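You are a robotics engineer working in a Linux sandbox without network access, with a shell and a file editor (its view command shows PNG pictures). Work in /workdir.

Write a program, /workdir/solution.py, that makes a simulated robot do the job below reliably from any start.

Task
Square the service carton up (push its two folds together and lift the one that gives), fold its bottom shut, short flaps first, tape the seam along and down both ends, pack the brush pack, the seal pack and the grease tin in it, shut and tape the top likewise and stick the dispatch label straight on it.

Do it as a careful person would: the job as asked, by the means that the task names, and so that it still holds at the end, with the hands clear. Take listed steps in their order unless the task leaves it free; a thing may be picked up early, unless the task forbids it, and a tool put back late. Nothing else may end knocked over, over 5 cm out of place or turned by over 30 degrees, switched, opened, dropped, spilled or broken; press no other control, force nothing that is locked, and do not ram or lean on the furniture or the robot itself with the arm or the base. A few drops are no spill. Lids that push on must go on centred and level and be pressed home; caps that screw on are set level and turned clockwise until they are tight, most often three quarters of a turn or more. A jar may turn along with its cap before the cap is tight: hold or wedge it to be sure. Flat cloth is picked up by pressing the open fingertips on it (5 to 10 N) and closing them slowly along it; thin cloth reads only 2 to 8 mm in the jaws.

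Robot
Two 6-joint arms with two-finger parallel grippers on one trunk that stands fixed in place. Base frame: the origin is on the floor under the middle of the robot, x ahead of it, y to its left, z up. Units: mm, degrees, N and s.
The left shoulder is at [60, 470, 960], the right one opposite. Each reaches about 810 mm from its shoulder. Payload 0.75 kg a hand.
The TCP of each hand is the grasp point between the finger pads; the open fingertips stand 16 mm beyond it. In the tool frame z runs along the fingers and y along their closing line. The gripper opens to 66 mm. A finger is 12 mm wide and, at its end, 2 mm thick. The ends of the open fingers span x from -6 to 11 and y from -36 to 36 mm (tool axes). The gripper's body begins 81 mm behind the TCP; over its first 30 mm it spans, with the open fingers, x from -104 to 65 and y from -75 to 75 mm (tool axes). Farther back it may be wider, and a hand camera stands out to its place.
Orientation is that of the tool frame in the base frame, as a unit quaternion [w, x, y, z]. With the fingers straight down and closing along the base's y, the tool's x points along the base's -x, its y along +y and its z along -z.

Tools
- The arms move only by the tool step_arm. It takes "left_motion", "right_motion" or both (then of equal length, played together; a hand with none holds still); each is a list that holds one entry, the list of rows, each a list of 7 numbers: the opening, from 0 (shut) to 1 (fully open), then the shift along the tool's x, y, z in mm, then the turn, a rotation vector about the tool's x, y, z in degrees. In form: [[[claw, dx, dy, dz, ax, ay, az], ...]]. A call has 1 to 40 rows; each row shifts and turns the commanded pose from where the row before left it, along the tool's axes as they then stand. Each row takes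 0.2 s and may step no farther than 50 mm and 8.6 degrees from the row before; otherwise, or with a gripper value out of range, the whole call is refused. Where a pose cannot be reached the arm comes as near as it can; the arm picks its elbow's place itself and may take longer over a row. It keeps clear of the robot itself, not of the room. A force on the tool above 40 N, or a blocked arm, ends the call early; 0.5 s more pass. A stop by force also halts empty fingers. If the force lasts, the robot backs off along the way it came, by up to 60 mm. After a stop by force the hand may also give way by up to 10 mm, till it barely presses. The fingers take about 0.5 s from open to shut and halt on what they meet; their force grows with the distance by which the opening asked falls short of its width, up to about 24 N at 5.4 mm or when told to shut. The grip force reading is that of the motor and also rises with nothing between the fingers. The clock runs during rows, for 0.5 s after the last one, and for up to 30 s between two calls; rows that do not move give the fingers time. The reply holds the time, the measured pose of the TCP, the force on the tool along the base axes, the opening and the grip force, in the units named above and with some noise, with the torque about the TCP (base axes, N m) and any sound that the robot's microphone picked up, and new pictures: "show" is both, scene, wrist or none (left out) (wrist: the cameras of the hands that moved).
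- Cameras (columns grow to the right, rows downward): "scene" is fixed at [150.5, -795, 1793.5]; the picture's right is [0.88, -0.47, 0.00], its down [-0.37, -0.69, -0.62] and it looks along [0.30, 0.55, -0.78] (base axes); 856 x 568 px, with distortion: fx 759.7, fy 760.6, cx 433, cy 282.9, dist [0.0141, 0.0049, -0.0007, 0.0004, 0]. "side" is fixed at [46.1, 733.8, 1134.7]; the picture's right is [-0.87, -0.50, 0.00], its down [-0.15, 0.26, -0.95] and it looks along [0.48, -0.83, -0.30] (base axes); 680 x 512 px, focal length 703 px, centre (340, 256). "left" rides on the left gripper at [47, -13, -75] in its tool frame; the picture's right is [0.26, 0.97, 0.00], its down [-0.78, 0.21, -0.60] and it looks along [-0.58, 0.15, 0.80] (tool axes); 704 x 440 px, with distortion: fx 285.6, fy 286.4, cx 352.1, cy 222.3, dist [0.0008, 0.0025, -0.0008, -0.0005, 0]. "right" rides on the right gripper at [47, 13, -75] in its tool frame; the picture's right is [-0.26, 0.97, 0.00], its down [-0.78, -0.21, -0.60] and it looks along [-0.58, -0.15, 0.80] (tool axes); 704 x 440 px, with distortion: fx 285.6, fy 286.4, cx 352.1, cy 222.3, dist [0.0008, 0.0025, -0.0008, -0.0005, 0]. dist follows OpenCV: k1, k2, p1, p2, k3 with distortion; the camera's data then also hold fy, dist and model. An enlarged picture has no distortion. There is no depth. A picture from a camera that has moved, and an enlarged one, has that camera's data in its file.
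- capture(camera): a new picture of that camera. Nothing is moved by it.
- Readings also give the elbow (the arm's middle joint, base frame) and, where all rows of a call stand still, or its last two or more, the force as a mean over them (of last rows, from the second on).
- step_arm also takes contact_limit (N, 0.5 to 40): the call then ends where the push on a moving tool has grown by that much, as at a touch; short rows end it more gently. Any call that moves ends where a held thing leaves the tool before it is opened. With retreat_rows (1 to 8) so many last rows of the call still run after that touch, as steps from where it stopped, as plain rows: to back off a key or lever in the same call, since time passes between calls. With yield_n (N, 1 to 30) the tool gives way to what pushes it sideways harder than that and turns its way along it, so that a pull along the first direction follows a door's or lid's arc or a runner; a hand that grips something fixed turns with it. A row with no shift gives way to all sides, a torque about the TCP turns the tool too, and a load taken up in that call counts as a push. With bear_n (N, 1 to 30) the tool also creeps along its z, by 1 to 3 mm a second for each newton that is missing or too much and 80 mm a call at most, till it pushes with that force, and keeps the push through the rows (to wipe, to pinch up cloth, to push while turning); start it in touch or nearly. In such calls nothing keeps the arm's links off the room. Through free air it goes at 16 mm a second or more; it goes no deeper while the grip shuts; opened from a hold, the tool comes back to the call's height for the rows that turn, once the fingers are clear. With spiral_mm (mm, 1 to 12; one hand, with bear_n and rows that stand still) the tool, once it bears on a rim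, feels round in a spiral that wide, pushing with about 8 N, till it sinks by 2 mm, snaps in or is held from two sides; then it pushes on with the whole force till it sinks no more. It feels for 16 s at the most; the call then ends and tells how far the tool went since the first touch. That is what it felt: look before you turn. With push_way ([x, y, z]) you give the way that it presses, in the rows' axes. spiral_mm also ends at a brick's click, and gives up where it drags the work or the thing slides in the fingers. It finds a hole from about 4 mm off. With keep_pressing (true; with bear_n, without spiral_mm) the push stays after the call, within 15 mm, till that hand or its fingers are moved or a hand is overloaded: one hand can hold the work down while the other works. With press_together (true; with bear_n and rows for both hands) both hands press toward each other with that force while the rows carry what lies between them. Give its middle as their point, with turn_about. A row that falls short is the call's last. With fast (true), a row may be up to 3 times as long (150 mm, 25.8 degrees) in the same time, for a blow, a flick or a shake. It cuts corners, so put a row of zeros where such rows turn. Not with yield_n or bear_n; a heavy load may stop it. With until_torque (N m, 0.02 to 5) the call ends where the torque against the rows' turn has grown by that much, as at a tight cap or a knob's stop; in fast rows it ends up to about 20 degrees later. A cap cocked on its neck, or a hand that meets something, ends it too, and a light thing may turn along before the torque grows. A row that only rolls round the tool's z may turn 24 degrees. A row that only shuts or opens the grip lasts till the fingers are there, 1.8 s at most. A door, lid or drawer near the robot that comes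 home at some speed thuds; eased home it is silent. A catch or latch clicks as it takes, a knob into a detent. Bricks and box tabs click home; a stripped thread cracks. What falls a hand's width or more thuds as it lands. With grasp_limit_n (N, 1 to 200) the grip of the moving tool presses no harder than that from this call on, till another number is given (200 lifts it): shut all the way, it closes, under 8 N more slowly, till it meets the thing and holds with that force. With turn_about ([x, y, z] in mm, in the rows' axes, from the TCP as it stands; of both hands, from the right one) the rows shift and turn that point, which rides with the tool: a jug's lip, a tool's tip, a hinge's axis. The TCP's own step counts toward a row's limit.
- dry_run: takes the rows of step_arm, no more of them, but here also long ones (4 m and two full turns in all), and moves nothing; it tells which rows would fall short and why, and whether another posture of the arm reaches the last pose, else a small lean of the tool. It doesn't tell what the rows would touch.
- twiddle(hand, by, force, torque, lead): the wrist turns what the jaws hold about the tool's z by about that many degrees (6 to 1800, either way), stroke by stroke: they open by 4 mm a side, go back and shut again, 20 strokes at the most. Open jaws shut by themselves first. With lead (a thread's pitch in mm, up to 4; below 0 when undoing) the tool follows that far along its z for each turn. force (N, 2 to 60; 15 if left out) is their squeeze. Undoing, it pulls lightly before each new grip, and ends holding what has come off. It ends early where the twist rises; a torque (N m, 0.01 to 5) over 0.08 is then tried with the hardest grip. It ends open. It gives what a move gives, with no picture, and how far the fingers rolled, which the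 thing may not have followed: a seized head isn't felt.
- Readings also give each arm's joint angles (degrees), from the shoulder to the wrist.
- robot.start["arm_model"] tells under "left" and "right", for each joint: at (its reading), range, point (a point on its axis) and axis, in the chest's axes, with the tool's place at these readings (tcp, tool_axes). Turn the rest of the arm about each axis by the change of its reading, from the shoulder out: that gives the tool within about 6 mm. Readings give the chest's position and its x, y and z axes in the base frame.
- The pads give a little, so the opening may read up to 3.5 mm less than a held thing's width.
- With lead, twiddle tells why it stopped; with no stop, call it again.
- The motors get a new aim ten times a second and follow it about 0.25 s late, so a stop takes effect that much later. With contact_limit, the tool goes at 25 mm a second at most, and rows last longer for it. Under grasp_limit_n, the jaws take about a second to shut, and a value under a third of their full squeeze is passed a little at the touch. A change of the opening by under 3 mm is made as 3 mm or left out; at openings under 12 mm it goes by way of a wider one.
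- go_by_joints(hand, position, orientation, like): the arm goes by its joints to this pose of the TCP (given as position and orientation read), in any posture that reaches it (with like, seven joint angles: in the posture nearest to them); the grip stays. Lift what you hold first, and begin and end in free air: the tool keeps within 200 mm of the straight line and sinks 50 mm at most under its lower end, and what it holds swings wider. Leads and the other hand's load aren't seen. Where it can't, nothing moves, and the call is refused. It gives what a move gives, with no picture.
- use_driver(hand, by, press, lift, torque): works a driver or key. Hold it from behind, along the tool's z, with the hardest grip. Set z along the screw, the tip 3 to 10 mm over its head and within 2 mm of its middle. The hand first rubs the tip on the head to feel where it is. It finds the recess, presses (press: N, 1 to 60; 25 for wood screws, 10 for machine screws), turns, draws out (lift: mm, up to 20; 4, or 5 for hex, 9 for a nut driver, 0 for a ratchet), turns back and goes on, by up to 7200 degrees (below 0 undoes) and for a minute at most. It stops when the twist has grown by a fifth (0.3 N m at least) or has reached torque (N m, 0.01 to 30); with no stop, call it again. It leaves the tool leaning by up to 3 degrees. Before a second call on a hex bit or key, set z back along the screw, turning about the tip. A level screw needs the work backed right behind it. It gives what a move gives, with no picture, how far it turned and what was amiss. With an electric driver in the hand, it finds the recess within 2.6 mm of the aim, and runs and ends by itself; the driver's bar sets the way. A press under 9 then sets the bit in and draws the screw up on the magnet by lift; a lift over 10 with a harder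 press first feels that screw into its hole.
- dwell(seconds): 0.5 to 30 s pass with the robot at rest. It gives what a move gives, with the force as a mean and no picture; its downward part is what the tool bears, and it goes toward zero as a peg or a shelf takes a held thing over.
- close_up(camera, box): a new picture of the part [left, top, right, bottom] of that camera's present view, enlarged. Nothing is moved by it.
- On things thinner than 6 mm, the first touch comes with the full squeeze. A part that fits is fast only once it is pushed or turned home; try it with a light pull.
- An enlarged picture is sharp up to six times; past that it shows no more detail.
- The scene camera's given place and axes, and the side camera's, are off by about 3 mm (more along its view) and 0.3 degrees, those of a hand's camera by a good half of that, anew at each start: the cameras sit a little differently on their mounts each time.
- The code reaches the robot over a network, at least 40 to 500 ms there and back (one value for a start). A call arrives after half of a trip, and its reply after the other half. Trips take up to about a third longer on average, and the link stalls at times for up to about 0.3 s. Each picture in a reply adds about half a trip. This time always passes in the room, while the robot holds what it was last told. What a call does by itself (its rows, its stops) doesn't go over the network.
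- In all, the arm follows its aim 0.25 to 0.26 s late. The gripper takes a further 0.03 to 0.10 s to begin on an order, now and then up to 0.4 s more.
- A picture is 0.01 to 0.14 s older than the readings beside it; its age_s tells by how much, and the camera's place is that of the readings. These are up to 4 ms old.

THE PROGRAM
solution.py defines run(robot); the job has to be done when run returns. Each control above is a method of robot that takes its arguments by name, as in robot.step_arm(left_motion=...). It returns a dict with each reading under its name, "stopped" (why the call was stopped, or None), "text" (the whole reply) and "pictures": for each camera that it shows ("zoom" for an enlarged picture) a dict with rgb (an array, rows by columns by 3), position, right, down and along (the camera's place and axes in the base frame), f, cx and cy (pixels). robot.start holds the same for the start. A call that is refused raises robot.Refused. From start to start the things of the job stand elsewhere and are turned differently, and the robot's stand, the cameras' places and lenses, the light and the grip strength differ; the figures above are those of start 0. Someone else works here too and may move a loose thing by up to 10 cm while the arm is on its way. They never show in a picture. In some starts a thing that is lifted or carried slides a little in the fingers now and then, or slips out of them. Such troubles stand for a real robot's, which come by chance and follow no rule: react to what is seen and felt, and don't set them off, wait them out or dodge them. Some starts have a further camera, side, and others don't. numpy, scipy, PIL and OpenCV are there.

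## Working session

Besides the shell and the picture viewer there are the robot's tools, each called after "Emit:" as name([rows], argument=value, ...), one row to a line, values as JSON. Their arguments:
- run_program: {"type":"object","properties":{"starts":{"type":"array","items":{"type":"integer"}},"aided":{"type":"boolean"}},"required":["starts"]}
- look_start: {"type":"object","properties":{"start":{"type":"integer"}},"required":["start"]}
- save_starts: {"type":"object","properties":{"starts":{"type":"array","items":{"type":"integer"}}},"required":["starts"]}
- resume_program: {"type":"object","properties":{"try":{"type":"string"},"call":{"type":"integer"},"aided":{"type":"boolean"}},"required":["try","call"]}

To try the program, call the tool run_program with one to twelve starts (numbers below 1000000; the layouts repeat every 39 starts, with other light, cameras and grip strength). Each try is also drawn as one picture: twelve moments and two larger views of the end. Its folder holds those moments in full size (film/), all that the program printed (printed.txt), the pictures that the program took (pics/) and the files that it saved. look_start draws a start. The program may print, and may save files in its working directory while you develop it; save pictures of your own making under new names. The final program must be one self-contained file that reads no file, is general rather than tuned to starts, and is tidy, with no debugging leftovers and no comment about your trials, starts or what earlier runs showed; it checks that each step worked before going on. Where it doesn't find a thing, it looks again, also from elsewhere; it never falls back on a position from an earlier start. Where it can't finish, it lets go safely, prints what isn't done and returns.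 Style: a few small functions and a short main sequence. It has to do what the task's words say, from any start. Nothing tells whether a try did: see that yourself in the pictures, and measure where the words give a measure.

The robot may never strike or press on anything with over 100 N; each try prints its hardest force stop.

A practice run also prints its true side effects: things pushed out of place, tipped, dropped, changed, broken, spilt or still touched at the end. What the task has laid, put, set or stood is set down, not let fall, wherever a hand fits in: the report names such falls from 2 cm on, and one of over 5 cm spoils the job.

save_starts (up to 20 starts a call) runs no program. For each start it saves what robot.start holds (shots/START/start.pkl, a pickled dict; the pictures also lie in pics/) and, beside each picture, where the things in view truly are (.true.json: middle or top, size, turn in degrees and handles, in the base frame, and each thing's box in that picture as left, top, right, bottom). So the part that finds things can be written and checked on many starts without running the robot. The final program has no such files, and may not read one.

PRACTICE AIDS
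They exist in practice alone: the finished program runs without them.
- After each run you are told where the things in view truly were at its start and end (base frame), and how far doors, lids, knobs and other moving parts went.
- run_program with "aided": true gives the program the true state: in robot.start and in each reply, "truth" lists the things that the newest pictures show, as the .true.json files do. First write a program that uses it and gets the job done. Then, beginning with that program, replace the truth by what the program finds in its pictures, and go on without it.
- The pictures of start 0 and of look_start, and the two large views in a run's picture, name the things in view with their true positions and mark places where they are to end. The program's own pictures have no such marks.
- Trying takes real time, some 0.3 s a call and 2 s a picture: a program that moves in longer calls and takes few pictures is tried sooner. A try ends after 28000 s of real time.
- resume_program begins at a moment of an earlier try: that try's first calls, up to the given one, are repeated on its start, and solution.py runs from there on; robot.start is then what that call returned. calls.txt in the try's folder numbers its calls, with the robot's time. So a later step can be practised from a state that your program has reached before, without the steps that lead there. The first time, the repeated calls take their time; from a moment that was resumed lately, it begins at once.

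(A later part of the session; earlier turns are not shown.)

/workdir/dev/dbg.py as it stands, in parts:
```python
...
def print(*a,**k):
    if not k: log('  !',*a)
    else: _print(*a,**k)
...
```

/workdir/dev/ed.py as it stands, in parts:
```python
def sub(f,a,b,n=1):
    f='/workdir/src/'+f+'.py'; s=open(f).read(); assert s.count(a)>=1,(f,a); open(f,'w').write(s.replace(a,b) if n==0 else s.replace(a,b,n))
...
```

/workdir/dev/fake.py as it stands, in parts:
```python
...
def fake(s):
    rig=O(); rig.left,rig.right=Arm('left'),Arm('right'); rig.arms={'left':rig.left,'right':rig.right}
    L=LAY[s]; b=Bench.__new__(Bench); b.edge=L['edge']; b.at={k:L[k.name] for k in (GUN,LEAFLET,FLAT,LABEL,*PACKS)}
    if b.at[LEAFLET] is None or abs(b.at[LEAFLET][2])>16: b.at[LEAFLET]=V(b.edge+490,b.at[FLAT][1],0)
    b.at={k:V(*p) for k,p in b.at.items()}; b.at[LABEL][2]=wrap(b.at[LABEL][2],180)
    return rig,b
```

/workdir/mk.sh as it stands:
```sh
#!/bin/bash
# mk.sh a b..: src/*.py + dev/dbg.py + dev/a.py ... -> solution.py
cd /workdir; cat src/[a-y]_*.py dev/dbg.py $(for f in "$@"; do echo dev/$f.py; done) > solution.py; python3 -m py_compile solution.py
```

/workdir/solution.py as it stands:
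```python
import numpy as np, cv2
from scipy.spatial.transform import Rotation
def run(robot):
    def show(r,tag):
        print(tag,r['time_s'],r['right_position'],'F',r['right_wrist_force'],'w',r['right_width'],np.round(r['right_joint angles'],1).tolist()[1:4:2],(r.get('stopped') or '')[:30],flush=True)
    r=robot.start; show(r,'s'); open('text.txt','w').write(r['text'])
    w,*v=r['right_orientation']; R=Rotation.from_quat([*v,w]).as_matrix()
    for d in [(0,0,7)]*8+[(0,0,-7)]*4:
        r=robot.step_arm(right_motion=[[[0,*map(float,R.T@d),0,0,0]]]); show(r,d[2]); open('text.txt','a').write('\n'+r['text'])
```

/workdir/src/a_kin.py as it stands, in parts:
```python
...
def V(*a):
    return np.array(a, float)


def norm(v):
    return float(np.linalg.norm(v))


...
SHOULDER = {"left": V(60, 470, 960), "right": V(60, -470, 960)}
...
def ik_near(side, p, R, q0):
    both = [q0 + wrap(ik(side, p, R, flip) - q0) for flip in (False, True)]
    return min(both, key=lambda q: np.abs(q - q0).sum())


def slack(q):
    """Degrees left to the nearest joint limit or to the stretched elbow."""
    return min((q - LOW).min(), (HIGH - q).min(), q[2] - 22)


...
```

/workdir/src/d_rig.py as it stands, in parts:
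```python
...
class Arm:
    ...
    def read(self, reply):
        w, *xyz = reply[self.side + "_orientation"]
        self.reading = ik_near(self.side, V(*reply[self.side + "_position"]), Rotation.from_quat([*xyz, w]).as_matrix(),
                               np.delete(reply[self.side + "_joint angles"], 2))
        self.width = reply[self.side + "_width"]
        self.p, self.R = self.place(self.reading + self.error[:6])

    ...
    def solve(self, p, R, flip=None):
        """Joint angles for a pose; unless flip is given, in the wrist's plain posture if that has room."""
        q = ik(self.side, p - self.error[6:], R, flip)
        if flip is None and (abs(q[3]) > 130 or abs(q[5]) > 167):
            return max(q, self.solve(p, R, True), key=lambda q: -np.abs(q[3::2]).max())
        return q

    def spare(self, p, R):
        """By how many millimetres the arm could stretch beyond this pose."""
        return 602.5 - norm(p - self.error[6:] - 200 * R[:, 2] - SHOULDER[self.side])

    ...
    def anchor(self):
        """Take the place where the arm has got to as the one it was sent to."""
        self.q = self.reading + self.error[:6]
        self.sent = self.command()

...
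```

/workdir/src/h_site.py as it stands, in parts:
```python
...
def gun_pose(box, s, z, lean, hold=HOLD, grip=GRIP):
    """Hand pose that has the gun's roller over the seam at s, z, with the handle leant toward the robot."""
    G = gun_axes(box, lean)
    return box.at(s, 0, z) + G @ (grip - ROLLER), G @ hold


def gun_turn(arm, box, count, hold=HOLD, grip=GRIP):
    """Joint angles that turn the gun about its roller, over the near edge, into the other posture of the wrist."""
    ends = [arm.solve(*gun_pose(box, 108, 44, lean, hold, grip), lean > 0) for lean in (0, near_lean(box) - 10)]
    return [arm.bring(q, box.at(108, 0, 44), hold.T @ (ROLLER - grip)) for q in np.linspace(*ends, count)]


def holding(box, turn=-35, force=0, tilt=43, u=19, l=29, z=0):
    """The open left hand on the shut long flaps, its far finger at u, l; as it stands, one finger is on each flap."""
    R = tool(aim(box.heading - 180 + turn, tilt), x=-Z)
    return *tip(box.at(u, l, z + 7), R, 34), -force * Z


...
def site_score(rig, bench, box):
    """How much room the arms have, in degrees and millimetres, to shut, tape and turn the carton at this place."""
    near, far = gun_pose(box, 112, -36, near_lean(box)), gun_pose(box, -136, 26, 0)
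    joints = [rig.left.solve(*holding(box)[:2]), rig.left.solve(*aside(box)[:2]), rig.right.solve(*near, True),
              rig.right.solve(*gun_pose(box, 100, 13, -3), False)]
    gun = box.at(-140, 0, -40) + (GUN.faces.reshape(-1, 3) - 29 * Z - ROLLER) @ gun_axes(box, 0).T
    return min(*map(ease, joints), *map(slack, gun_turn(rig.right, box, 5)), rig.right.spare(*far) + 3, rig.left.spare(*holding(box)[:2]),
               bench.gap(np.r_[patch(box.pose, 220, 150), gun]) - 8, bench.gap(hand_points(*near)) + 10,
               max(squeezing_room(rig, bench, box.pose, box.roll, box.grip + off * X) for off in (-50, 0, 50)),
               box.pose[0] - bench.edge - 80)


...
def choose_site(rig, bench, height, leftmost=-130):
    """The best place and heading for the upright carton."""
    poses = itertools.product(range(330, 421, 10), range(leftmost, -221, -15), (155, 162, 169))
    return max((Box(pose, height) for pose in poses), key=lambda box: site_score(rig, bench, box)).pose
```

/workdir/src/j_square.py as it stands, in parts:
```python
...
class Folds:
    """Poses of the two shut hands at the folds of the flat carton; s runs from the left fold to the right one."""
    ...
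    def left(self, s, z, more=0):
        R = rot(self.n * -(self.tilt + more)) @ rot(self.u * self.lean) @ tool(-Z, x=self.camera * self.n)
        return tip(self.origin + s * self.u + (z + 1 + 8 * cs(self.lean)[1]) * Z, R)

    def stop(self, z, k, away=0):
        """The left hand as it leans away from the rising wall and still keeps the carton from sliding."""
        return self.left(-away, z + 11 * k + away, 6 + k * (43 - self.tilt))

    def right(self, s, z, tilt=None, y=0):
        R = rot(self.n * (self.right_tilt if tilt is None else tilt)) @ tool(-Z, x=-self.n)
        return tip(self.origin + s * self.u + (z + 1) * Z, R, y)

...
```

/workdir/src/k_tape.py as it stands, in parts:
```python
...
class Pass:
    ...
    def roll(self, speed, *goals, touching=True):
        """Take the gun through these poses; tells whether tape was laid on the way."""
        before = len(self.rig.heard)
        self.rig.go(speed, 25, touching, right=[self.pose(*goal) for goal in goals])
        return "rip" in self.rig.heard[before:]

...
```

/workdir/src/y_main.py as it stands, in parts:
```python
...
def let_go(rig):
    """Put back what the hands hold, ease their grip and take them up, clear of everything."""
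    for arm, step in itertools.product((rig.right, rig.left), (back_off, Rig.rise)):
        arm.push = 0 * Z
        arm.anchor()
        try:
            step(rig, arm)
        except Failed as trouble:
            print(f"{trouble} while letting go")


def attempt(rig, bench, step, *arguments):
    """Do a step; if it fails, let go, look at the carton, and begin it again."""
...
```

```bash
cd /workdir; cat src/k_tape.py src/i_packs.py
```

```text
# ---------------------------------------------------------------- taping

def gun_grasp(arm, pose):
    """Joint angles that take the lying tape gun by its handle, from behind."""
    G = rot(Z * pose[2])
    ways = [arm.solve(V(*pose[:2], TABLE + 29) + G @ (GRIP - 2 * X), G @ rot(Y * -tilt) @ DOWN) for tilt in (35, 31, 27, 23)]
    return max(ways, key=lambda q: min(ease(q), 3))


def take_gun(rig, bench):
    """Pick the tape gun up in a light grip, so that it sinks till its handle bears on the hand, then grip it hard."""
    right, pose = rig.right, bench.locate(rig, GUN, rig.right)
    way = right.ascent(gun_grasp(right, pose), TABLE + 100)[::-1]
    right.opening = 50
    rig.hover(right, *right.place(way[0]), way[0][4] < 0)
    bench.confirm(rig, GUN, right)
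    rig.trace(right, way, 50)
    rig.grip(right, 0, 13)
    if abs(right.width - 22) > 4:
        raise Failed("the tape gun is not in the hand")
    if not bench.gun_in_use and norm((pose - bench.gun_home)[:2]) > 25:
        bench.gun_home = pose
    right.taken_at, bench.gun_in_use = gun_grasp(right, bench.gun_home), True
    rig.trace(right, way[::-1], 60)
    rig.grip(right, 0)
    rig.rise(right)


GUN_EDGES = np.concatenate([level(ring(55, 35.5, 7.5), 24), level(ring(55, 35.5, 7.5), -24), level(ring(38, 35.5, 7.5), 24),
                            [[V(85.3, 30.7, z), V(130.6, -55.6, z)] for z in (24, -24)],
                            level(ring(12, *ROLLER[:2]), 25), [[ROLLER + V(12, 0, z) for z in (24, -24)]]])

GUN_FACES = np.concatenate([solid(oblong(76, 76), -23, 23) @ rot(Z * a) + V(35.5, 7.5, 0) for a in (0, 45)]
                           + [[sheet(V(85.3, 30.7, -23), V(45.3, -86.3, 0), 46 * Z)]])


class Pass:
    """One pass of the tape gun over the carton. The tape is heard to rip off the roll as it is laid, and to snap."""

    def __init__(self, rig, box, side):
        self.rig, self.box, self.side, self.hold, self.grip = rig, box, side, HOLD, GRIP

    def pose(self, s, z, lean, force=0, l=0):
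        """Pressing on the carton makes the roller drift to the right, which is allowed for."""
        p, R = gun_pose(self.box, s, z, lean, self.hold, self.grip)
        return p + (l + self.side + force / 3) * self.box.l, R, -force * Z

    def roll(self, speed, *goals, touching=True):
        """Take the gun through these poses; tells whether tape was laid on the way."""
        before = len(self.rig.heard)
        self.rig.go(speed, 25, touching, right=[self.pose(*goal) for goal in goals])
        return "rip" in self.rig.heard[before:]

    def aimed(self, view, turn):
        """The view without the robot, and with its camera's place and aim set by the carton."""
        def carton(x):
            return [(P - view.p) @ rot(x[:3]).T + view.p + x[3:] for P in self.box.model(self.box.state())]

        view = without_robot(view)
        x, share = fit_edges([view], carton, [0] * 6, (turn, turn, turn, 4, 4, 3))
        if share > .6:
            view.p, view.R = view.p - rot(-x[:3]) @ x[3:], rot(-x[:3]) @ view.R
        return view

    def sight(self):
        """Measure how the gun sits in the jaws, from the left hand and from the fixed camera."""
        def seat(x):
            return rot(x[3:]) @ self.hold, self.grip - x[:3]

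        def gun(x):
            hold, grip = seat(x)
            return [rig.right.p + (P - grip) @ hold @ rig.right.R.T for P in (GUN_EDGES, GUN_FACES)]

        rig = self.rig
        views = self.aimed(rig.view(rig.left), .5), self.aimed(rig.overview(self.box.at(-60, 0, 50), 420), .01)
        fits = [fit_edges(views, gun, (slid, 0, 0, 0, 0, 0), (6, 3, 3, 1.5, 3, 2.5)) for slid in (0, -14, 14)]
        x, share = max(fits, key=lambda fit: fit[1] - abs(fit[0][0]) / 700)
        if share > .65:
            self.hold, self.grip = seat(x)

    def far_end(self):
        """Dab the tape on. A steady push would only twist the gun in the jaws, which even the dab does a little."""
        right = self.rig.right
        self.rig.swing(right, right.solve(*self.pose(-95, 50, 0, 0, -170)[:2], False), 120)
        self.roll(100, (-95, 45, 0, 0, -25), touching=False)
        self.sight()
        self.roll(80, (-100, 40, 0), (-136, 26, 0), (-143, 0, -2), touching=False)
        for depth in (36, 43, 50, 57):
            self.roll(40, (-145, -14, -2), touching=False)
            laid = self.roll(140, (depth - 123, -14, -2)) | self.roll(60, (-130, -12, -2))
            if laid:
                break
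        self.roll(50, (-131, 34, -1), (-104, 42, -3), touching=False)
        return laid

    def along(self):
        """Roll along the seam; halfway, the left hand makes way."""
        rig, box = self.rig, self.box
        self.sight()
        self.roll(30, (-101, 19, -3), touching=False)
        laid = [self.roll(30, (-100, 13, -3), (-97, 13, -3, 18), (-32, 13, -3, 18))]
        rig.go(80, left=[holding(box), holding(box, z=30), aside(box, z=30), aside(box, z=12)])
        rig.go(40, left=aside(box, z=4))
        rig.go(40, left=aside(box, 18))
        laid += [self.roll(35, (32, 13, -3, 17)), self.roll(35, (97, 13, -3, 13))]
        self.roll(40, (106, 44, 0))
        return all(laid)

    def near_end(self):
        """Roll down the near wall; if no tape takes, the roller is beside the seam's line."""
        lean, side = near_lean(self.box), self.side
        self.rig.follow(self.rig.right, gun_turn(self.rig.right, self.box, 41, self.hold, self.grip), 200)
        self.roll(60, (140, 34, lean - 8), (142, 0, lean), touching=False)
        for self.side in (side, side - 13, side + 13):
            self.roll(30, (136, -10, lean), touching=False)
            if self.roll(60, (111, -10, lean)) | self.roll(30, (109, -36, lean)):
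                return True
            self.roll(60, (136, -36, lean))
        return False

    def cut(self):
        """Tip the gun till its blade meets the tape, and take it away."""
        self.roll(60, (108, -38, 58), (107, -38, 50), (105, -38, 43))
        self.roll(60, (150, -32, 44), (150, 44, 50))
        self.rig.follow(self.rig.right, gun_turn(self.rig.right, self.box, 41, self.hold, self.grip)[::-1], 200)
        self.roll(100, (100, 90, 0), touching=False)


def lay_tape(rig, box, side):
    """Roll the tape up the far end, along the seam and down the near end; tells whether it lies there in one piece."""
    rig.heard, one = "", Pass(rig, box, side)
    whole = one.far_end() & one.along() & one.near_end() and "snap" not in rig.heard
    one.cut()
    rig.go(80, left=[aside(box), aside(box, z=50)])
    return whole


def tape_seam(rig, bench):
    """Tape the long flaps shut. The tape takes only near the seam, so a further pass runs a little to one side."""
    for side in (0, 6, -6):
        recentre(rig, bench)
        press_longs(rig, bench.box)
        take_gun(rig, bench)
        whole = lay_tape(rig, bench.box.bent(left=90, right=90), side)
        put_back(rig, rig.right)
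        bench.at[GUN], bench.gun_in_use = bench.gun_home, False
        if look_at_box(rig, bench, rig.left, rig.right, left=90, right=90).taped() and whole:
            return
    raise Failed("the tape does not take all along the seam")


# ---------------------------------------------------------------- moving the packs

def grasp(kind, pose, turn, tilt, roll=0, off=0):
    """Hand pose that takes a pack across its width, with the fingers leaning toward its bearing plus turn."""
    ahead = az(pose[2] + turn)
    R = rot(ahead * roll) @ tool(aim(pose[2] + turn, tilt), x=-ahead)
    return tip(V(*pose[:2], TABLE + kind.blocks[0][4] - 15) + off * ahead, R)


def opening(kind):
    return min(66, kind.blocks[0][1] + 19)


def grasp_room(bench, arm, kind, pose, how, also=()):
    """Free room round the hand in this grasp, up to 12 mm; negative if it hits something or is out of reach."""
    p, R = grasp(kind, pose, *how)
    if not (arm.reaches(p, R) and arm.reaches(p + 70 * Z, R)):
        return -99
    points = hand_points(p, R, opening(kind))
    points = np.r_[points, points - 40 * R[:, 2]]
    return min(12, bench.gap(points) - 4, bench.gap(points, set(PACKS) - {kind}) + 4, *(distance(points, *a) - 4 for a in also))


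def grasps(bench, arm, kind, also=()):
    """The ways for this arm to take a pack, as (worth, (turn, tilt, roll)): the roomy and upright ones first."""
    ways = itertools.product(range(0, 360, 20 if kind is TIN else 180), (0, 15, -15, 30, -30, 42), (0, 8, -8, 16, -16))
    return sorted(((grasp_room(bench, arm, kind, bench.at[kind], how, also) - abs(how[1]) / 15 - abs(how[2]) / 3, how)
                   for how in ways), reverse=True)


def take(rig, bench, arm, kind, how):
    """Pick a pack up by a grasp chosen just before."""
    arm.opening = opening(kind)
    p, R = grasp(kind, bench.at[kind], *how)
    rig.hover(arm, p - 40 * R[:, 2] + 30 * Z, R)
    bench.confirm(rig, kind, arm)
    rig.go(80, **{arm.side: [(p - 40 * R[:, 2], R), (p - 22 * R[:, 2], R)]})
    rig.go(40, **{arm.side: (p, R)})
    rig.grip(arm, 0, 10)
    if abs(arm.width - kind.blocks[0][1]) > 9:
        raise Failed(f"the {kind.name} is not in the hand")
    arm.taken_at = arm.q
    rig.go(80, **{arm.side: (p + 50 * Z, R)})


def set_down(rig, arm, goal, height=TABLE + 135):
    """Carry what the hand holds to a place on the table, given by the joint angles there, and leave it there."""
    way = arm.ascent(goal, height)[::-1]
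    rig.rise(arm, height)
    rig.swing(arm, way[0], 150)
    rig.trace(arm, way[:-2], 100)
    rig.trace(arm, way[-2:], 30)
    rig.release(arm, 22)
    rig.rise(arm)


def put_back(rig, arm):
    set_down(rig, arm, arm.taken_at, HOVER + 110)


def spots(bench, worth):
    """Places on the left half of the table, the best first."""
    grid = itertools.product(np.arange(bench.edge + 42, 620, 20), np.arange(-50, bench.end - 50, 20), range(0, 180, 30))
    return sorted((V(*spot) for spot in grid), key=worth, reverse=True)


def free_spot(bench, arm, kind, how, worth, fits, also):
    """The pose of most worth that fits, and in which this grasp can set the pack down."""
    for spot in spots(bench, worth):
        if bench.gap(patch(spot, *kind.blocks[0][:2]), set(bench.at) - {kind}) > 16 and fits(spot):
            for pose in (spot, spot + 180 * Z):
                if grasp_room(bench, arm, kind, pose, how, also) > 8:
                    return pose
    return None


def shift_pack(rig, bench, kind, worth, fits=lambda spot: True):
    """Put a pack on the free spot of most worth that fits; tells whether there was one."""
    also = bench.box.room() if bench.box else ()
    arm = max(rig.arms.values(), key=lambda a: grasps(bench, a, kind, also)[0][0] + 6 * (a is rig.left))
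    rig.park(rig.arms[OTHER[arm.side]])
    bench.locate(rig, kind, arm)
    ways = grasps(bench, arm, kind, also)
    for room, how in ways[:12]:
        pose = free_spot(bench, arm, kind, how, worth, fits, also) if room > max(ways[0][0] - 8, -20) else None
        if pose is not None:
            take(rig, bench, arm, kind, how)
            p, R = grasp(kind, pose, *how)
            set_down(rig, arm, arm.solve(p + Z, R))
            bench.at[kind] = pose
            return True
    return False


def off_to_the_left(pose):
    return min(pose[1], 260) - abs(pose[0] - 380) / 2


def clear_away(rig, bench, points, margin):
    """Shift the packs that lie near these points off to the left."""
    for _ in range(8):
        kinds = bench.in_the_way(points, margin)
        if not kinds:
            return
        attempt(rig, bench, shift_pack, max(kinds, key=lambda k: grasps(bench, rig.left, k)[0][0]), off_to_the_left)
    raise Failed("the packs are still in the way")
```

```bash
cd /workdir; cat d.sh; cat dev/ed.py; cat src/l_turn.py; sed -n 1,60p dev/dry.py 2>/dev/null; ls dev
```

```text
#!/bin/bash
# d.sh starts..: offline dry pipeline on two cores; prints only lines with remarks
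cd /workdir; echo "$@" | tr ' ' '\n' | xargs -P2 -n3 python3 dev/dry.py 2>&1 | sort -n | sed -E 's/ (stand|flip)\((1[0-9]|2[0-9])\)//g; s/ [0-9]+s$//' | cut -c1-230 | awk 'NF>1{print} NF==1{o=o" "$1} END{print "ok"o}'
def sub(f,a,b,n=1):
    f='/workdir/src/'+f+'.py'; s=open(f).read(); assert s.count(a)>=1,(f,a); open(f,'w').write(s.replace(a,b) if n==0 else s.replace(a,b,n))
def cut(f,a,b,new):
    """replace from a up to (not including) b; b=None: to the end"""
    f='/workdir/src/'+f+'.py'; s=open(f).read(); i=s.index(a); j=len(s) if b is None else s.index(b,i+1); open(f,'w').write(s[:i]+new+s[j:])
# ---------------------------------------------------------------- turning over and opening the top

def carry(rig, start, goal, rolls, grip):
    """Take the carton between the open hands, and set it down at the goal, rolled from one angle to the other."""
    def hands(k, *how):
        return squeezing(start + k * (goal - start), rolls[0] + k * (rolls[1] - rolls[0]), grip, *how)

    def both(speed, *poses):
        left, right = zip(*poses)
        rig.go(speed, 30, left=list(left), right=list(right))

    for arm, pose in zip(rig.arms.values(), hands(0, 30, 25)):
        arm.opening = 66
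        rig.hover(arm, *pose[:2], True)
    both(40, hands(0, 0, 15), hands(0), hands(0, 0, 0, 15))
    both(80, *[hands(k, 30, 0, 15) for k in np.linspace(0, 1, 10)])
    both(30, hands(1, 0, 0, 15))
    both(40, hands(1), hands(1, 0, 15), hands(1, 30, 25))


def best_grip(rig, bench, start, goal, rolls, grip):
    """The room that the hands have for carry if they shift their grip along the carton, and its arguments."""
    grips = [grip + off * X for off in (0, -25, 25, -50, 50)]
    rooms = [min(squeezing_room(rig, bench, *hold, g, bench.at) for hold in zip((start, goal), rolls)) for g in grips]
    swept = np.r_[patch((start + goal) / 2, 270, 160, 30), patch(goal, 230, 160)]
    return min(max(rooms), bench.gap(swept, bench.at)), (start, goal, rolls, grips[np.argmax(rooms)])


def recentre(rig, bench):
    """Carry the carton back if it has slid to where the arms have too little room."""
    box = bench.box
    score = site_score(rig, bench, box)
    if score < 3:
        site = choose_site(rig, bench, box.height)
        room, how = best_grip(rig, bench, box.pose, site, [box.roll] * 2, box.grip)
        if room > -3 and site_score(rig, bench, Box(site, box.height)) > score + 3:
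            carry(rig, *how)
            bench.box = Box(site, box.height, box.shear, box.flaps.values())
            look_at_box(rig, bench, rig.left, rig.right)


def turn_over(rig, bench):
    """Stand the carton on its bottom, in two quarter turns."""
    box = bench.box
    if box.height == ON_FLAPS:
        upright = Box(choose_site(rig, bench, ON_BOTTOM, -160), ON_BOTTOM)     # leaves room to hand packs on
        rests = [V(x, y, 175) for x in (340, 380, 420) for y in (-130, -165, -195, -215) if x > bench.edge + 60]
        plans = [(best_grip(rig, bench, box.pose, rest, (180, 180 + turn), box.grip),
                  best_grip(rig, bench, rest, upright.pose, (180 + turn, 180 + 2 * turn), upright.grip))
                 for rest in rests for turn in (90, -90)]
        for _, how in max(plans, key=lambda plan: min(room for room, _ in plan)):
            carry(rig, *how)
        bench.box = upright
        look_at_box(rig, bench, rig.left, rig.right)


# offline ideal pipeline: python3 dev/dry.py 0 1 2 ...
import sys
exec(open('/workdir/dev/off.py').read()); exec(open('/workdir/dev/fake.py').read())
class Dry(Rig):
    def __init__(s):
        s.heard=''; s.arms={k:Arm(k) for k in SHOULDER}; s.left,s.right=s.arms['left'],s.arms['right']; s.reply={'text':''}; s.rec=[]; s.want=0
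        for a in s.arms.values():
            a.reading=PARK.copy(); a.p,a.R=a.place(PARK); a.anchor(); a.width=66
            def row(p,R,push,a=a,f=a.row):
                q0=a.q; r=f(p,R,push); fr=[x for x in traceback.extract_stack() if x.name not in SKIP][-1]
                s.rec.append((a.side,a.q.copy(),a.opening,np.abs(a.q-q0).max(),fr.name,s.arms[OTHER[a.side]].q.copy())); return r
            a.row=row
    def call(s,name,**k):
        if name=='go_by_joints': s.arms[k['hand']].q=np.delete(k['like'],2)
        for a in s.arms.values(): a.reading=a.q.copy(); a.p,a.R=a.place(a.q)
        s.heard+='rip'
        return None
    def move(s,*a,**k):
        if k.get('contact_limit',99)<12:
            for h in SHOULDER:
                if h in k: A=s.arms[h]; k[h]=(A.p+unit(k[h][0]-A.p)*(14 if k['contact_limit']==10 else 10),k[h][1])
            Rig.move(s,*a,**k); return 'touch'
        return Rig.move(s,*a,**k)
    def grip(s,arm,width,force=200): arm.opening=width; arm.width=width or s.want
    def view(s,arm): return None
    def overview(s,*a): return None
import traceback
SKIP={'row','move','go','trace','follow','swing','rise','hover','park','roll','touch','<listcomp>','both','arc'}
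def locate(b,rig,k,*arms):
    views_of(rig,arms,V(*b.at[k][:2],TABLE+k.height),500)
    rig.want=22 if k is GUN else k.blocks[0][1]; return b.at[k]
Pass.sight=lambda s:None; Bench.locate=locate; Bench.confirm=lambda *a:None; Box.taped=lambda s:True
def look_at_box(rig,b,*arms,**bent):
    views_of(rig,arms,b.box.at(0,0,-20),480,(0,) if len(arms)>1 else (-75,0)); b.box=b.box.bent(**bent); b.box.shear=90; return b.box
def look_at_tube(rig,b):
    views_of(rig,(rig.left,rig.right),V(*b.tube[:2],TABLE+100),480); rig.want=4; return True
_pi=put_in; IN=set()
def put_in(rig,b,k): _pi(rig,b,k); IN.add(k)
Box.shows=lambda s,k:k in IN
STUCK.find=lambda *a:V(0,0,B.box.heading)
def attempt(rig,b,step,*a): return step(rig,b,*a)
NAMES='square stand shorts longs tape flip spread brush seal tin shorts2 longs2 tape2 label'.split()
def dry(s,only=None):
    global B
    _,b=fake(s); b.end=LAY[s].get('end',440); b.tube=b.box=None; b.gun_home,b.gun_in_use=b.at[GUN],False; B=b; rig=Dry(); IN.clear(); o=f'{s}:'; t=time.time()
    for n,j in zip(NAMES,JOB):
        try: attempt(rig,b,*j[1:])
        except Failed as e: o+=f' {n} FAIL {e} {[f.name for f in traceback.extract_tb(e.__traceback__) if f.name not in SKIP][2:]}'; break
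        R,rig.rec=rig.rec,[]; w=[]
        if R:
            sl=min(R,key=lambda r:slack(r[1])); st=max(R,key=lambda r:r[3]); j5=min(R,key=lambda r:abs(r[1][4]))
            G=[(b.gap(hand_points(*fk(r[0],r[1]),r[2]),[k for k in(GUN,LEAFLET,LABEL) if not(k is GUN and r[4] in('take_gun','set_down')) and not(k is LABEL and r[4]=='take_label')]),r) for r in R[::2]]; g=min(G,key=lambda x:x[0])
            if slack(sl[1])<1: w.append(f'slack{slack(sl[1]):.0f}{sl[0][0]}{sl[4]}J{np.argmin(np.minimum(sl[1]-LOW-V(0,0,20,0,0,0),HIGH-sl[1]))+1}')
            if st[3]>22: w.append(f'step{st[3]:.0f}{st[0][0]}{st[4]}')
            if abs(j5[1][4])<4: w.append(f'j5={j5[1][4]:.0f}{j5[0][0]}{j5[4]}')
            if g[0]<2: w.append(f'gap{g[0]:.0f}{g[1][0][0]}{g[1][4]}')
        if n in('stand','flip'): w.append(f'{site_score(rig,b,b.box):.0f}')
        if w: o+=f' {n}('+' '.join(w)+')'
        if n==only: break
    return o+f' {time.time()-t:.0f}s'
alllay.py
ba.py
c1.py
caltest.py
camerr.py
dbg.py
dry.py
e1.py
e10.py
e11.py
e12.py
e13.py
e2.py
e3.py
e4.py
e5.py
e6.py
e7.py
e8.py
e9.py
ed.py
fake.py
g0.py
g1.py
g2.py
g3.py
h0.py
id.py
id2.py
id3.py
id4.py
l1.py
l2.py
l3.py
lay.pkl
lay.py
lib0.py
main.py
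maps.py
mock.py
off.py
s1.py
sightstat.py
sites.pkl
t1.py
t10.py
t11.py
t2.py
t3.py
t4.py
t5.py
t6.py
t7.py
t8.py
t9.py
t_flap.py
t_flap2.py
t_flap3.py
t_gun.py
t_ik.py
t_sight.py
t_turn.py
tapestat.py
vis.py
x1.py
```

```bash
cd /workdir; cat dev/fake.py | head -30; cat > /tmp/a.py <<'E'
exec(open('/workdir/dev/off.py').read()); exec(open('/workdir/dev/fake.py').read())
for s in (0,5,12,23,34):
    rig,b=fake(s); b.end=440
    for h,lm in((ON_FLAPS,-130),(ON_BOTTOM,-160)):
        site=choose_site(rig,b,h,lm); o=f'{s} {b.edge:.0f} {h} {site} '
        for dx in(0,30,60,90):
            box=Box(site+V(dx,0,0),h); far=gun_pose(box,-136,26,0)
            o+=f' | r{norm((far[0]-SHOULDER["right"])[:2]):.0f} sp{rig.right.spare(*far):.0f} sc{site_score(rig,b,box):.0f}'
        print(o)
E
python3 /tmp/a.py; sed -n 1,60p src/a_kin.py | grep -n "SHOULDER\|LOW\|HIGH\|def slack\|def ease" ; grep -n "def slack" -A12 src/a_kin.py
```

```text
LAY=pickle.load(open('/workdir/dev/lay.pkl','rb')); LAY[1]['tape gun']=V(550,-436,-9)
class O: pass
def fake(s):
    rig=O(); rig.left,rig.right=Arm('left'),Arm('right'); rig.arms={'left':rig.left,'right':rig.right}
    L=LAY[s]; b=Bench.__new__(Bench); b.edge=L['edge']; b.at={k:L[k.name] for k in (GUN,LEAFLET,FLAT,LABEL,*PACKS)}
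    if b.at[LEAFLET] is None or abs(b.at[LEAFLET][2])>16: b.at[LEAFLET]=V(b.edge+490,b.at[FLAT][1],0)
    b.at={k:V(*p) for k,p in b.at.items()}; b.at[LABEL][2]=wrap(b.at[LABEL][2],180)
    return rig,b
0 292 177 [ 400. -130.  169.]  | r598 sp27 sc27 | r623 sp2 sc5 | r649 sp-24 sc-21 | r676 sp-50 sc-47
0 292 105 [ 390. -160.  169.]  | r574 sp75 sc16 | r600 sp48 sc14 | r626 sp21 sc10 | r653 sp-6 sc-3
5 304 177 [ 410. -145.  169.]  | r598 sp22 sc25 | r625 sp-3 sc-0 | r651 sp-29 sc-26 | r678 sp-55 sc-52
5 304 105 [ 400. -160.  169.]  | r582 sp66 sc16 | r609 sp39 sc7 | r635 sp12 sc6 | r662 sp-15 sc-12
12 252 177 [ 400. -130.  169.]  | r598 sp27 sc27 | r623 sp2 sc5 | r649 sp-24 sc-21 | r676 sp-50 sc-47
12 252 105 [ 370. -175.  169.]  | r549 sp96 sc15 | r575 sp70 sc6 | r602 sp43 sc-4 | r629 sp15 sc-30
23 244 177 [ 360. -130.  169.]  | r564 sp59 sc26 | r589 sp35 sc21 | r615 sp10 sc13 | r641 sp-15 sc-12
23 244 105 [ 330. -205.  169.]  | r499 sp137 sc6 | r526 sp111 sc6 | r553 sp84 sc-2 | r580 sp57 sc-26
34 304 177 [ 410. -145.  169.]  | r598 sp22 sc25 | r625 sp-3 sc-0 | r651 sp-29 sc-26 | r678 sp-55 sc-52
34 304 105 [ 400. -160.  169.]  | r582 sp66 sc16 | r609 sp39 sc12 | r635 sp12 sc5 | r662 sp-15 sc-12
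120:def slack(q):
121-    """Degrees left to the nearest joint limit or to the stretched elbow."""
122-    return min((q - LOW).min(), (HIGH - q).min(), q[2] - 22)
123-
124-
125-def ease(q):
126-    """Like slack, but the wrist's straight posture, which rows cannot pass, counts as a limit too."""
127-    return min(slack(q), abs(q[4]) - 3)
128-
129-
130-def shifted(side, q, error, p, R):
131-    """Where a frame on the hand truly is; error holds the joints' offsets (6) and the shoulder's (3)."""
132-    (p0, R0), (p1, R1) = fk(side, q), fk(side, q + error[:6])
```

```bash
cd /workdir; cp -r src bak_0850; cat > /tmp/e.py <<'E'
exec(open('/workdir/dev/ed.py').read())
sub('h_site','''    return min(*map(ease, joints), *map(slack, gun_turn(rig.right, box, 5)), rig.right.spare(*far) + 3, rig.left.spare(*holding(box)[:2]),
''','''    lever = norm((far[0] - SHOULDER["right"])[:2])      # the shoulder cannot bear the gun much beyond 600 mm
    return min(*map(ease, joints), *map(slack, gun_turn(rig.right, box, 5)), (606 - lever) / 3,
               rig.right.spare(*far) + 3, rig.left.spare(*holding(box)[:2]),
''')
sub('y_main','''    for arm, step in itertools.product((rig.right, rig.left), (back_off, Rig.rise)):
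        arm.push = 0 * Z
        arm.anchor()
        try:
            step(rig, arm)
        except Failed as trouble:
            print(f"{trouble} while letting go")
''','''    for arm, step in itertools.product((rig.right, rig.left), (back_off, Rig.rise)):
        for _ in range(4):
            arm.push = 0 * Z
            arm.anchor()
            try:
                step(rig, arm)
                break
            except Failed as trouble:
                print(f"{trouble} while letting go")
''')
sub('k_tape','''        for self.side in (side, side - 13, side + 13):
            self.roll(30, (136, -10, lean), touching=False)
            if self.roll(60, (111, -10, lean)) | self.roll(30, (109, -36, lean)):
''','''        for self.side, s in ((side, 111), (side, 101), (side - 13, 105), (side + 13, 105)):
            self.roll(30, (136, -10, lean), touching=False)
            if self.roll(60, (s, -10, lean)) | self.roll(30, (s - 2, -36, lean)):
''')
sub('k_tape','if no tape takes, the roller is beside the seam\'s line.','if no tape takes, the roller is short of the wall or beside the seam\'s line.')
E
python3 /tmp/e.py; ./mk.sh main; python3 /tmp/a.py
```

```text
0 292 177 [ 390. -160.  162.]  | r560 sp65 sc14 | r587 sp40 sc6 | r614 sp15 sc-3 | r641 sp-11 sc-12
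0 292 105 [ 390. -175.  169.]  | r566 sp78 sc13 | r593 sp52 sc4 | r620 sp24 sc-5 | r647 sp-3 sc-14
5 304 177 [ 400. -175.  162.]  | r562 sp60 sc14 | r589 sp34 sc3 | r616 sp9 sc-11 | r644 sp-17 sc-14
5 304 105 [ 400. -190.  169.]  | r568 sp73 sc11 | r595 sp45 sc4 | r622 sp18 sc-11 | r650 sp-10 sc-19
12 252 177 [ 360. -175.  169.]  | r540 sp71 sc22 | r566 sp46 sc13 | r593 sp20 sc4 | r620 sp-5 sc-5
12 252 105 [ 370. -175.  169.]  | r549 sp96 sc15 | r575 sp70 sc6 | r602 sp43 sc-4 | r629 sp15 sc-30
23 244 177 [ 350. -175.  169.]  | r531 sp79 sc23 | r558 sp54 sc16 | r584 sp29 sc7 | r611 sp3 sc-2
23 244 105 [ 330. -205.  169.]  | r499 sp137 sc6 | r526 sp111 sc6 | r553 sp84 sc-2 | r580 sp57 sc-26
34 304 177 [ 400. -175.  162.]  | r562 sp60 sc14 | r589 sp34 sc3 | r616 sp9 sc-11 | r644 sp-17 sc-14
34 304 105 [ 400. -190.  169.]  | r568 sp73 sc11 | r595 sp45 sc4 | r622 sp18 sc-11 | r650 sp-10 sc-19
```

```bash
cd /workdir; cat g.sh; for s in 62 67; do grep -h -i -B3 "cannot reach" runs/097_start$s/printed.txt | cut -c1-220 | head -12; done; sed -n 60,136p src/a_kin.py
```

```text
#!/bin/bash
# g.sh run from-regex n [cols]: n log lines from the first match on
cd /workdir; sed 's/stopped in row/row/; s/the force on the tool//; s/ (the readings.*//; s/  */ /g; s/\[ /[/g; s/, / /g; s/heard: //' runs/$1/log.txt | grep -m1 -A$3 -E "$2" | tail -n ${5:-999} | cut -c1-${4:-160}


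def tool(z, x=None, y=None):
    """Tool axes with the fingers along z, and x or y as near as possible to what is given."""
    z = unit(z)
    x = unit(np.cross(y, z) if x is None else x - z * (z @ x))
    return np.stack([x, np.cross(z, x), z], 1)


def tip(p, R, y=0):
    """Hand pose that puts the fingertip (y mm off the middle) at p."""
    return p - R @ V(2, y, 16), R


# ---------------------------------------------------------------- arm kinematics

SHOULDER = {"left": V(60, 470, 960), "right": V(60, -470, 960)}
LOW, HIGH = V(-175, -104, 2, -175, -105, -175), V(175, 70, 178, 175, 126, 175)
STIFFNESS = V(150, 250, 300, 79, 70, 10.4)      # N m / rad
FRICTION = V(.25, .85, .5, .25, .3, .25)        # degrees by which a moving joint trails
LINKS = [0 * X, V(60, 0, 300), 300 * X, 0 * X, 200 * X, 0 * X]


def chain(side, q):
    """Joint axes, joint points, and the pose of the TCP."""
    s = 1 if side == "right" else -1
    own = np.array([s * Z, Y, Y, s * X, Y, s * X])
    p, R, axes, points = SHOULDER[side], np.eye(3), [], []
    for a, turn, link in zip(own, rot(own * (q - V(0, 0, 90, 0, 0, 0))[:, None]), LINKS):
        axes.append(R @ a)
        points.append(p)
        R = R @ turn
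        p = p + R @ link
    return np.array(axes), np.array(points), p, np.stack([-R[:, 2], R[:, 1], R[:, 0]], 1)


def fk(side, q):
    return chain(side, q)[2:]


def ik(side, p, R, flip=False):
    """Joint angles for a pose; flip picks the wrist posture that is bent upward."""
    w = p - 200 * R[:, 2] - SHOULDER[side]
    bend = np.arccos(np.clip((w @ w - 305.9 ** 2 - 300 ** 2) / (2 * 305.9 * 300), -1, 1))
    lean = np.arctan2(norm(w[:2]), w[2]) - np.arctan2(300 * np.sin(bend), 305.9 + 300 * np.cos(bend))
    shoulder, elbow = np.degrees(lean) - 11.31, np.degrees(bend) + 11.31
    M = (rot(Z * bearing(w)) @ rot(Y * (shoulder + elbow - 90))).T @ np.stack([R[:, 2], R[:, 1], -R[:, 0]], 1)
    roll, pitch, twist = np.degrees([np.arctan2(M[1, 0], -M[2, 0]), np.arccos(np.clip(M[0, 0], -1, 1)),
                                     np.arctan2(M[0, 1], M[0, 2])])
    if flip:
        roll, pitch, twist = wrap(roll + 180), -pitch, wrap(twist + 180)
    s = 1 if side == "right" else -1
    return V(s * bearing(w), shoulder, elbow, s * roll, pitch, s * twist)


def ik_near(side, p, R, q0):
    both = [q0 + wrap(ik(side, p, R, flip) - q0) for flip in (False, True)]
    return min(both, key=lambda q: np.abs(q - q0).sum())


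def slack(q):
    """Degrees left to the nearest joint limit or to the stretched elbow."""
    return min((q - LOW).min(), (HIGH - q).min(), q[2] - 22)


def ease(q):
    """Like slack, but the wrist's straight posture, which rows cannot pass, counts as a limit too."""
    return min(slack(q), abs(q[4]) - 3)


def shifted(side, q, error, p, R):
    """Where a frame on the hand truly is; error holds the joints' offsets (6) and the shoulder's (3)."""
    (p0, R0), (p1, R1) = fk(side, q), fk(side, q + error[:6])
    M = R1 @ R0.T
    return p1 + error[6:] + M @ (p - p0), M @ R
```

```bash
cd /workdir; for s in 62 67; do grep -h -i -B3 "cannot reach" runs/097_start$s/log.txt | cut -c1-260 | head -12; done; sed -n 1,70p dev/dbg.py; cat dev/main.py
```

```text
#168 push_folds:1233 L[294 -84 756] e[1 0 3] F[ 1 -6 -9] w0.0 R[ 326 -354  904] e[-2  2 -2] F[-1 -3 -4] w0.0   c[336, -204, 742] y-84 t0 W76 B0,0,0,0 T0,0,.,0
  > push_folds 371 [-1.6 -1.4] (27s)
#169 overbend:1243 R[ 331 -377  891] e[ 0 -2  1] F[ 0 -4 12] w30.7   c[337, -204, 742] y-84 t0 W75 B0,0,0,0 T0,0,0,.
  ! the left arm cannot reach [292. -83. 758.]; trying again
#195 push_folds:1233 L[370 -51 751] e[1 1 1] F[ 3 -6 -7] w0.0 R[ 514 -282  901] e[-3  3  1] F[10 -1  8] w0.0   W77 B0,0,0,0 T0,0,0,0
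  > push_folds 372 [-3.8 -6.2] (25s)
#196 overbend:1243 R[ 530 -306  888] e[ 2 -4  3] F[-11  -2   3] w30.0   W74 B0,0,0,0 T0,0,0,0
  ! the left arm cannot reach [369. -51. 754.]; trying again
# ---- development harness
import pickle, os, traceback, time
np.set_printoptions(precision=1, suppress=True, linewidth=200)
class D:
    f=None; n=0; truth={}; seen={}; views=[]; rig=None; quiet=False
def log(*a):
    if D.f is None: D.f=open('log.txt','a')
    print(*a,file=D.f,flush=True)
def note(r):
    D.truth={t['name'].replace('service carton ','').replace('service ',''):t for t in r.get('truth',[])}; D.seen.update(D.truth)
class Spy:
    def __init__(s,r): s.r=r; s.start=r.start; s.Refused=r.Refused; note(r.start)
    def __getattr__(s,name):
        def f(**k):
            r=getattr(s.r,name)(**k); D.n+=1; note(r); return r
        return f
def cstate():
    T=D.truth; o=''
    if 'carton' in T: o+=f"c{T['carton']['centre']} y{T['carton']['yaw']} t{T['carton']['tilt']} "
    g=lambda k:f"{T[k]['now']:.0f}".replace('-0','0') if k in T else '.'
    return o.replace('.0','')+'W'+(g('left wall') if 'left wall' in T else g('right wall'))+''.join(' '+e[0].upper()+','.join(g(f'{w} {e} flap') for w in('left','right','front','back')) for e in('bottom','top'))
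def where():
    F=[f for f in traceback.extract_stack()[:-2] if f.name not in('go','move','follow','swing','park','run','_move','<module>','main','f','g','<lambda>','dev','rise','hover','roll','touch','trace') and 'solution' in f.filename]
    return f'{F[-1].name[:14]}:{F[-1].lineno}' if F else ''
_m=Rig.move
def _move(s,*a,**k):
    h0=len(s.heard); r=_m(s,*a,**k); o=f"#{D.n} {where()}"
    for h in SHOULDER:
        if k.get(h) is not None:
            g=k[h][-1] if isinstance(k[h],list) else k[h]; A=s.arms[h]
            o+=f" {h[0].upper()}{A.p.round().astype(int)} e{(A.p-g[0]).round().astype(int)} F{V(*s.reply[h+'_wrist_force']).round().astype(int)} w{A.width:.1f}"
    t=D.truth.get('red tape gun')
    if getattr(D,'bench',None) and D.bench.box and s.right.taken_at is not None and t and 'handles' in t and k.get('right') is not None:
        B=Box(truebox(),D.bench.box.height); c=V(*t['centre']); h=V(*t['handles'][0]); g=np.degrees(np.arctan2((h-c)@B.u,(h-c)[2]))-11.2; c_,s_=cs(g); c-=B.at()
        o+=f" gun{g:.0f} roller{V(c@B.u-141.5*s_+50.5*c_,c@B.l+141.5/88*((c+B.at()-h)@B.l),c[2]-141.5*c_-50.5*s_).round().astype(int)} t{t['tilt']:.0f}"
    if 'put_in' in where() or 'take:' in where() or 'set_d' in where():
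        for n in('brush pack','seal pack','grease tin'):
            t=D.truth.get(n)
            if t and norm(V(*t['centre'])-A.p)<150: o+=f" {n[0]}{V(*t['centre']).astype(int)}y{t['yaw']:.0f}t{t['tilt']:.0f}"
    t=D.truth.get('dispatch label')
    if t and 'label' in where(): o+=f" lab{V(*t['centre']).astype(int)}y{t['yaw']:.0f}t{t['tilt']:.0f}"
    c=cstate(); c,D.c=('' if c==getattr(D,'c','') else c),c
    if (not D.quiet and 'view_from' not in o and 'views_of' not in o and 'look_at' not in o and (c or min(A.p[2] for A in s.arms.values() if k.get(A.side) is not None)<1030 or 'gun' in o)) or r: log(o,'STOP '+(str(r)[:90] if r!='out of reach' else s.reply['text'].split('out of reach')[1].split('\n')[0][42:150]) if r else '',s.heard[h0:][:60],c)
    return r
Rig.move=_move
def keep(v,tag=''):
    D.views.append(dict(n=D.n,tag=tag or where(),name=v.name,q=v.q,K=v.K,dist=v.dist,given=v.given,p=v.p,R=v.R,jpg=cv2.imencode('.jpg',v.rgb[...,::-1],[cv2.IMWRITE_JPEG_QUALITY,95])[1],truth=dict(D.truth),seen=dict(D.seen))); return v
_v,_o=Rig.view,Rig.overview
Rig.view=lambda s,*a,**k:keep(_v(s,*a,**k))
Rig.overview=lambda s,*a,**k:keep(_o(s,*a,**k))
def snap(name,P,size=400):
    for cam in('scene','side'):
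        if not hasattr(D,cam): setattr(D,cam,View(cam,D.rig.robot.capture(camera=cam)['pictures'][cam]))
        c=getattr(D,cam); fr=V(*c.rgb.shape[1::-1]); half=fr*min(.5,size*c.K[0,0]/norm(P-c.p)/fr[1]/2); m=np.clip(c.project(P),half,fr-half)
        r=D.rig.robot.close_up(camera=cam,box=[int(v) for v in(*(m-half),*(m+half))]); cv2.imwrite(f'{name}_{cam[1]}.png',r['pictures']['zoom']['rgb'][...,::-1])
    log('   snap',name,cstate())
def run(robot):
    robot=Spy(robot)
    try: dev(robot)
    except Exception as e: log('EXC',repr(e),[(f.name,f.lineno) for f in traceback.extract_tb(e.__traceback__) if 'solution' in f.filename][2:]); _print('EXC',repr(e)[:150])
    finally: pickle.dump((D.views,D.seen,D.rig and D.rig.errors),open('views.pkl','wb'))
import io
KINDS={k.name:k for k in(BRUSH,SEAL,TIN,LABEL,GUN,FLAT,LEAFLET)}
class Pk(pickle.Pickler):
    def persistent_id(s,o):
        if isinstance(o,Kind): return o.name
        if isinstance(o,Spy): return 'robot'
def save_state(S,name):
    D.last=name; B=S['bench'].box
    if B: B.views=list(B.views)
NAMES='square stand shorts longs tape flip spread brush seal tin shorts2 longs2 tape2 label'.split()
def dev(robot):
    def first(S):
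        S['bench']=b=survey(S['rig']); log(b.edge,b.end,*[f'{k.name[:5]}{p.round()}' for k,p in b.at.items()])
    def stage(j):
        def f(S):
            D.bench=S['bench']; attempt(S['rig'],S['bench'],*j[1:])
        return f
    stages(robot,[('survey',first)]+[(n,stage(j)) for n,j in zip(NAMES,JOB)])
    b=D.bench.box
    if b and D.last=='label': log('  > label',D.seen.get('dispatch label',{}).get('centre'),D.seen.get('dispatch label',{}).get('yaw'),'box',truebox()); snap('end',b.at(0,0,-30),260)
```

```bash
cd /workdir; grep -h "make_room\|squaring_plan\|squaring_way" runs/097_start62/log.txt runs/097_start67/log.txt | cut -c1-200 | head; cat > /tmp/a.py <<'E'
exec(open('/workdir/dev/off.py').read()); exec(open('/workdir/dev/fake.py').read())
a=Arm('left')
for pose,how in((V(325,-268,-84),(-25,33,30,-1,33,True)),(V(470,-205,-57),(0,33,0,-1,22,False))):
    f=Folds(pose,*how)
    q=a.solve(*f.left(-14,40),f.flip)
    for n,g in [('up',f.left(-14,40)),('dn',f.left(-14,0)),('0',f.left(0,0,6))]+[(k,f.stop(0,k)) for k in(.1,.4,.8,1)]+[('aw',f.stop(0,1,45))]:
        q=ik_near('left',*g,q); print(n,g[0].round(),q.round(),round(slack(q)),round(a.spare(*g)))
E
python3 /tmp/a.py; grep -n "def stages" -A45 dev/*.py | head -60 | cut -c1-200
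```

```text
  > squaring_plan [ 419.9 -261.    80.4] -> [ 339.9 -261.    85.4] (-25, 33, 30, -1, 33, True) (21s)
  > squaring_plan [ 345.  -258.2  -83.8] -> [ 345.  -258.2  -94.8] (-25, 33, 30, -1, 33, True) (9s)
  > squaring_plan [ 344.8 -258.4  -83.8] -> [ 344.8 -258.4  -94.8] (-25, 33, 30, -1, 33, True) 
  > squaring_plan [ 344.9 -258.2  -83.8] -> [ 344.9 -278.2  -83.8] (0, 33, 30, -1, 22, True) (9s)
  > squaring_plan [ 341.8 -274.9  -83.5] -> [ 341.8 -274.9  -83.5] (-25, 33, 15, -1, 33, False) 
  > squaring_plan [ 349.1 -307.6  -82.2] -> [ 349.1 -307.6  -82.2] (-25, 33, 0, -1, 22, False) 
  > squaring_plan [ 495.9 -234.7  -61. ] -> [ 455.9 -194.7  -61. ] (28, 33, 15, 1, 22, False) (26s)
  > squaring_plan [ 461.3 -200.1  -56.4] -> [ 461.3 -200.1  -56.4] (28, 33, 15, 1, 22, False) 
  > squaring_plan [ 466.1 -209.   -57.7] -> [ 466.1 -209.   -57.7] (0, 33, 15, 1, 22, False) 
  > squaring_plan [ 472.1 -217.9  -57.7] -> [ 472.1 -217.9  -57.7] (0, 33, 0, -1, 22, False) 
up [272. -65. 797.] [ 77.  41.  91. 112. -28. -31.] 29 139
dn [272. -65. 757.] [ 77.  47.  90. 104. -27. -22.] 23 135
0 [274. -78. 757.] [ 77.  48.  91.  89. -26.  -5.] 22 136
0.1 [274. -78. 757.] [ 77.  48.  91.  86. -25.  -2.] 22 138
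0.4 [274. -77. 760.] [ 77.  47.  93.  77. -26.   9.] 23 145
0.8 [273. -76. 764.] [ 77.  47.  96.  65. -27.  22.] 23 153
1 [273. -76. 766.] [ 77.  47.  97.  60. -28.  28.] 23 157
aw [269. -31. 811.] [ 76.  35. 110.  57. -29.  31.] 35 207
up [359. -30. 794.] [60. 40. 89. -5. 18. 97.] 30 129
dn [359. -30. 754.] [60. 45. 88. -6. 14. 98.] 25 128
0 [365. -40. 753.] [ 60.  46.  89. -17.   6. 109.] 24 131
0.1 [365. -40. 754.] [ 60.  46.  90. -24.   4. 116.] 24 133
0.4 [365. -40. 757.] [60. 46. 92. 63. -2. 29.] 24 141
0.8 [365. -39. 761.] [60. 45. 95. 16. -8. 76.] 25 151
1 [364. -39. 762.] [ 60.  45.  96.  12. -11.  80.] 25 156
aw [340.  -1. 807.] [ 60.  33. 109.  12. -12.  81.] 37 205
dev/dbg.py:139:def stages(robot,L):
dev/dbg.py-140-    cfg=eval(open('/workdir/cfg.txt').read()); S={}; names=[n for n,_ in L]; i=0
dev/dbg.py-141-    if cfg.get('state'): S=load_state(cfg['state'],robot); i=names.index(S['stage'])+1
dev/dbg.py-142-    else: D.rig=S['rig']=Rig(robot)
dev/dbg.py-143-    for n,f in L[i:]:
dev/dbg.py-144-        D.quiet=n in cfg.get('quiet',('survey',)) or cfg.get('quiet')=='all'; f(S); save_state(S,n)
dev/dbg.py-145-        if n in cfg.get('snap',()): snap(n,V(400,-170,830),520)
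dev/dbg.py-146-        if n==cfg.get('stop'): break
```

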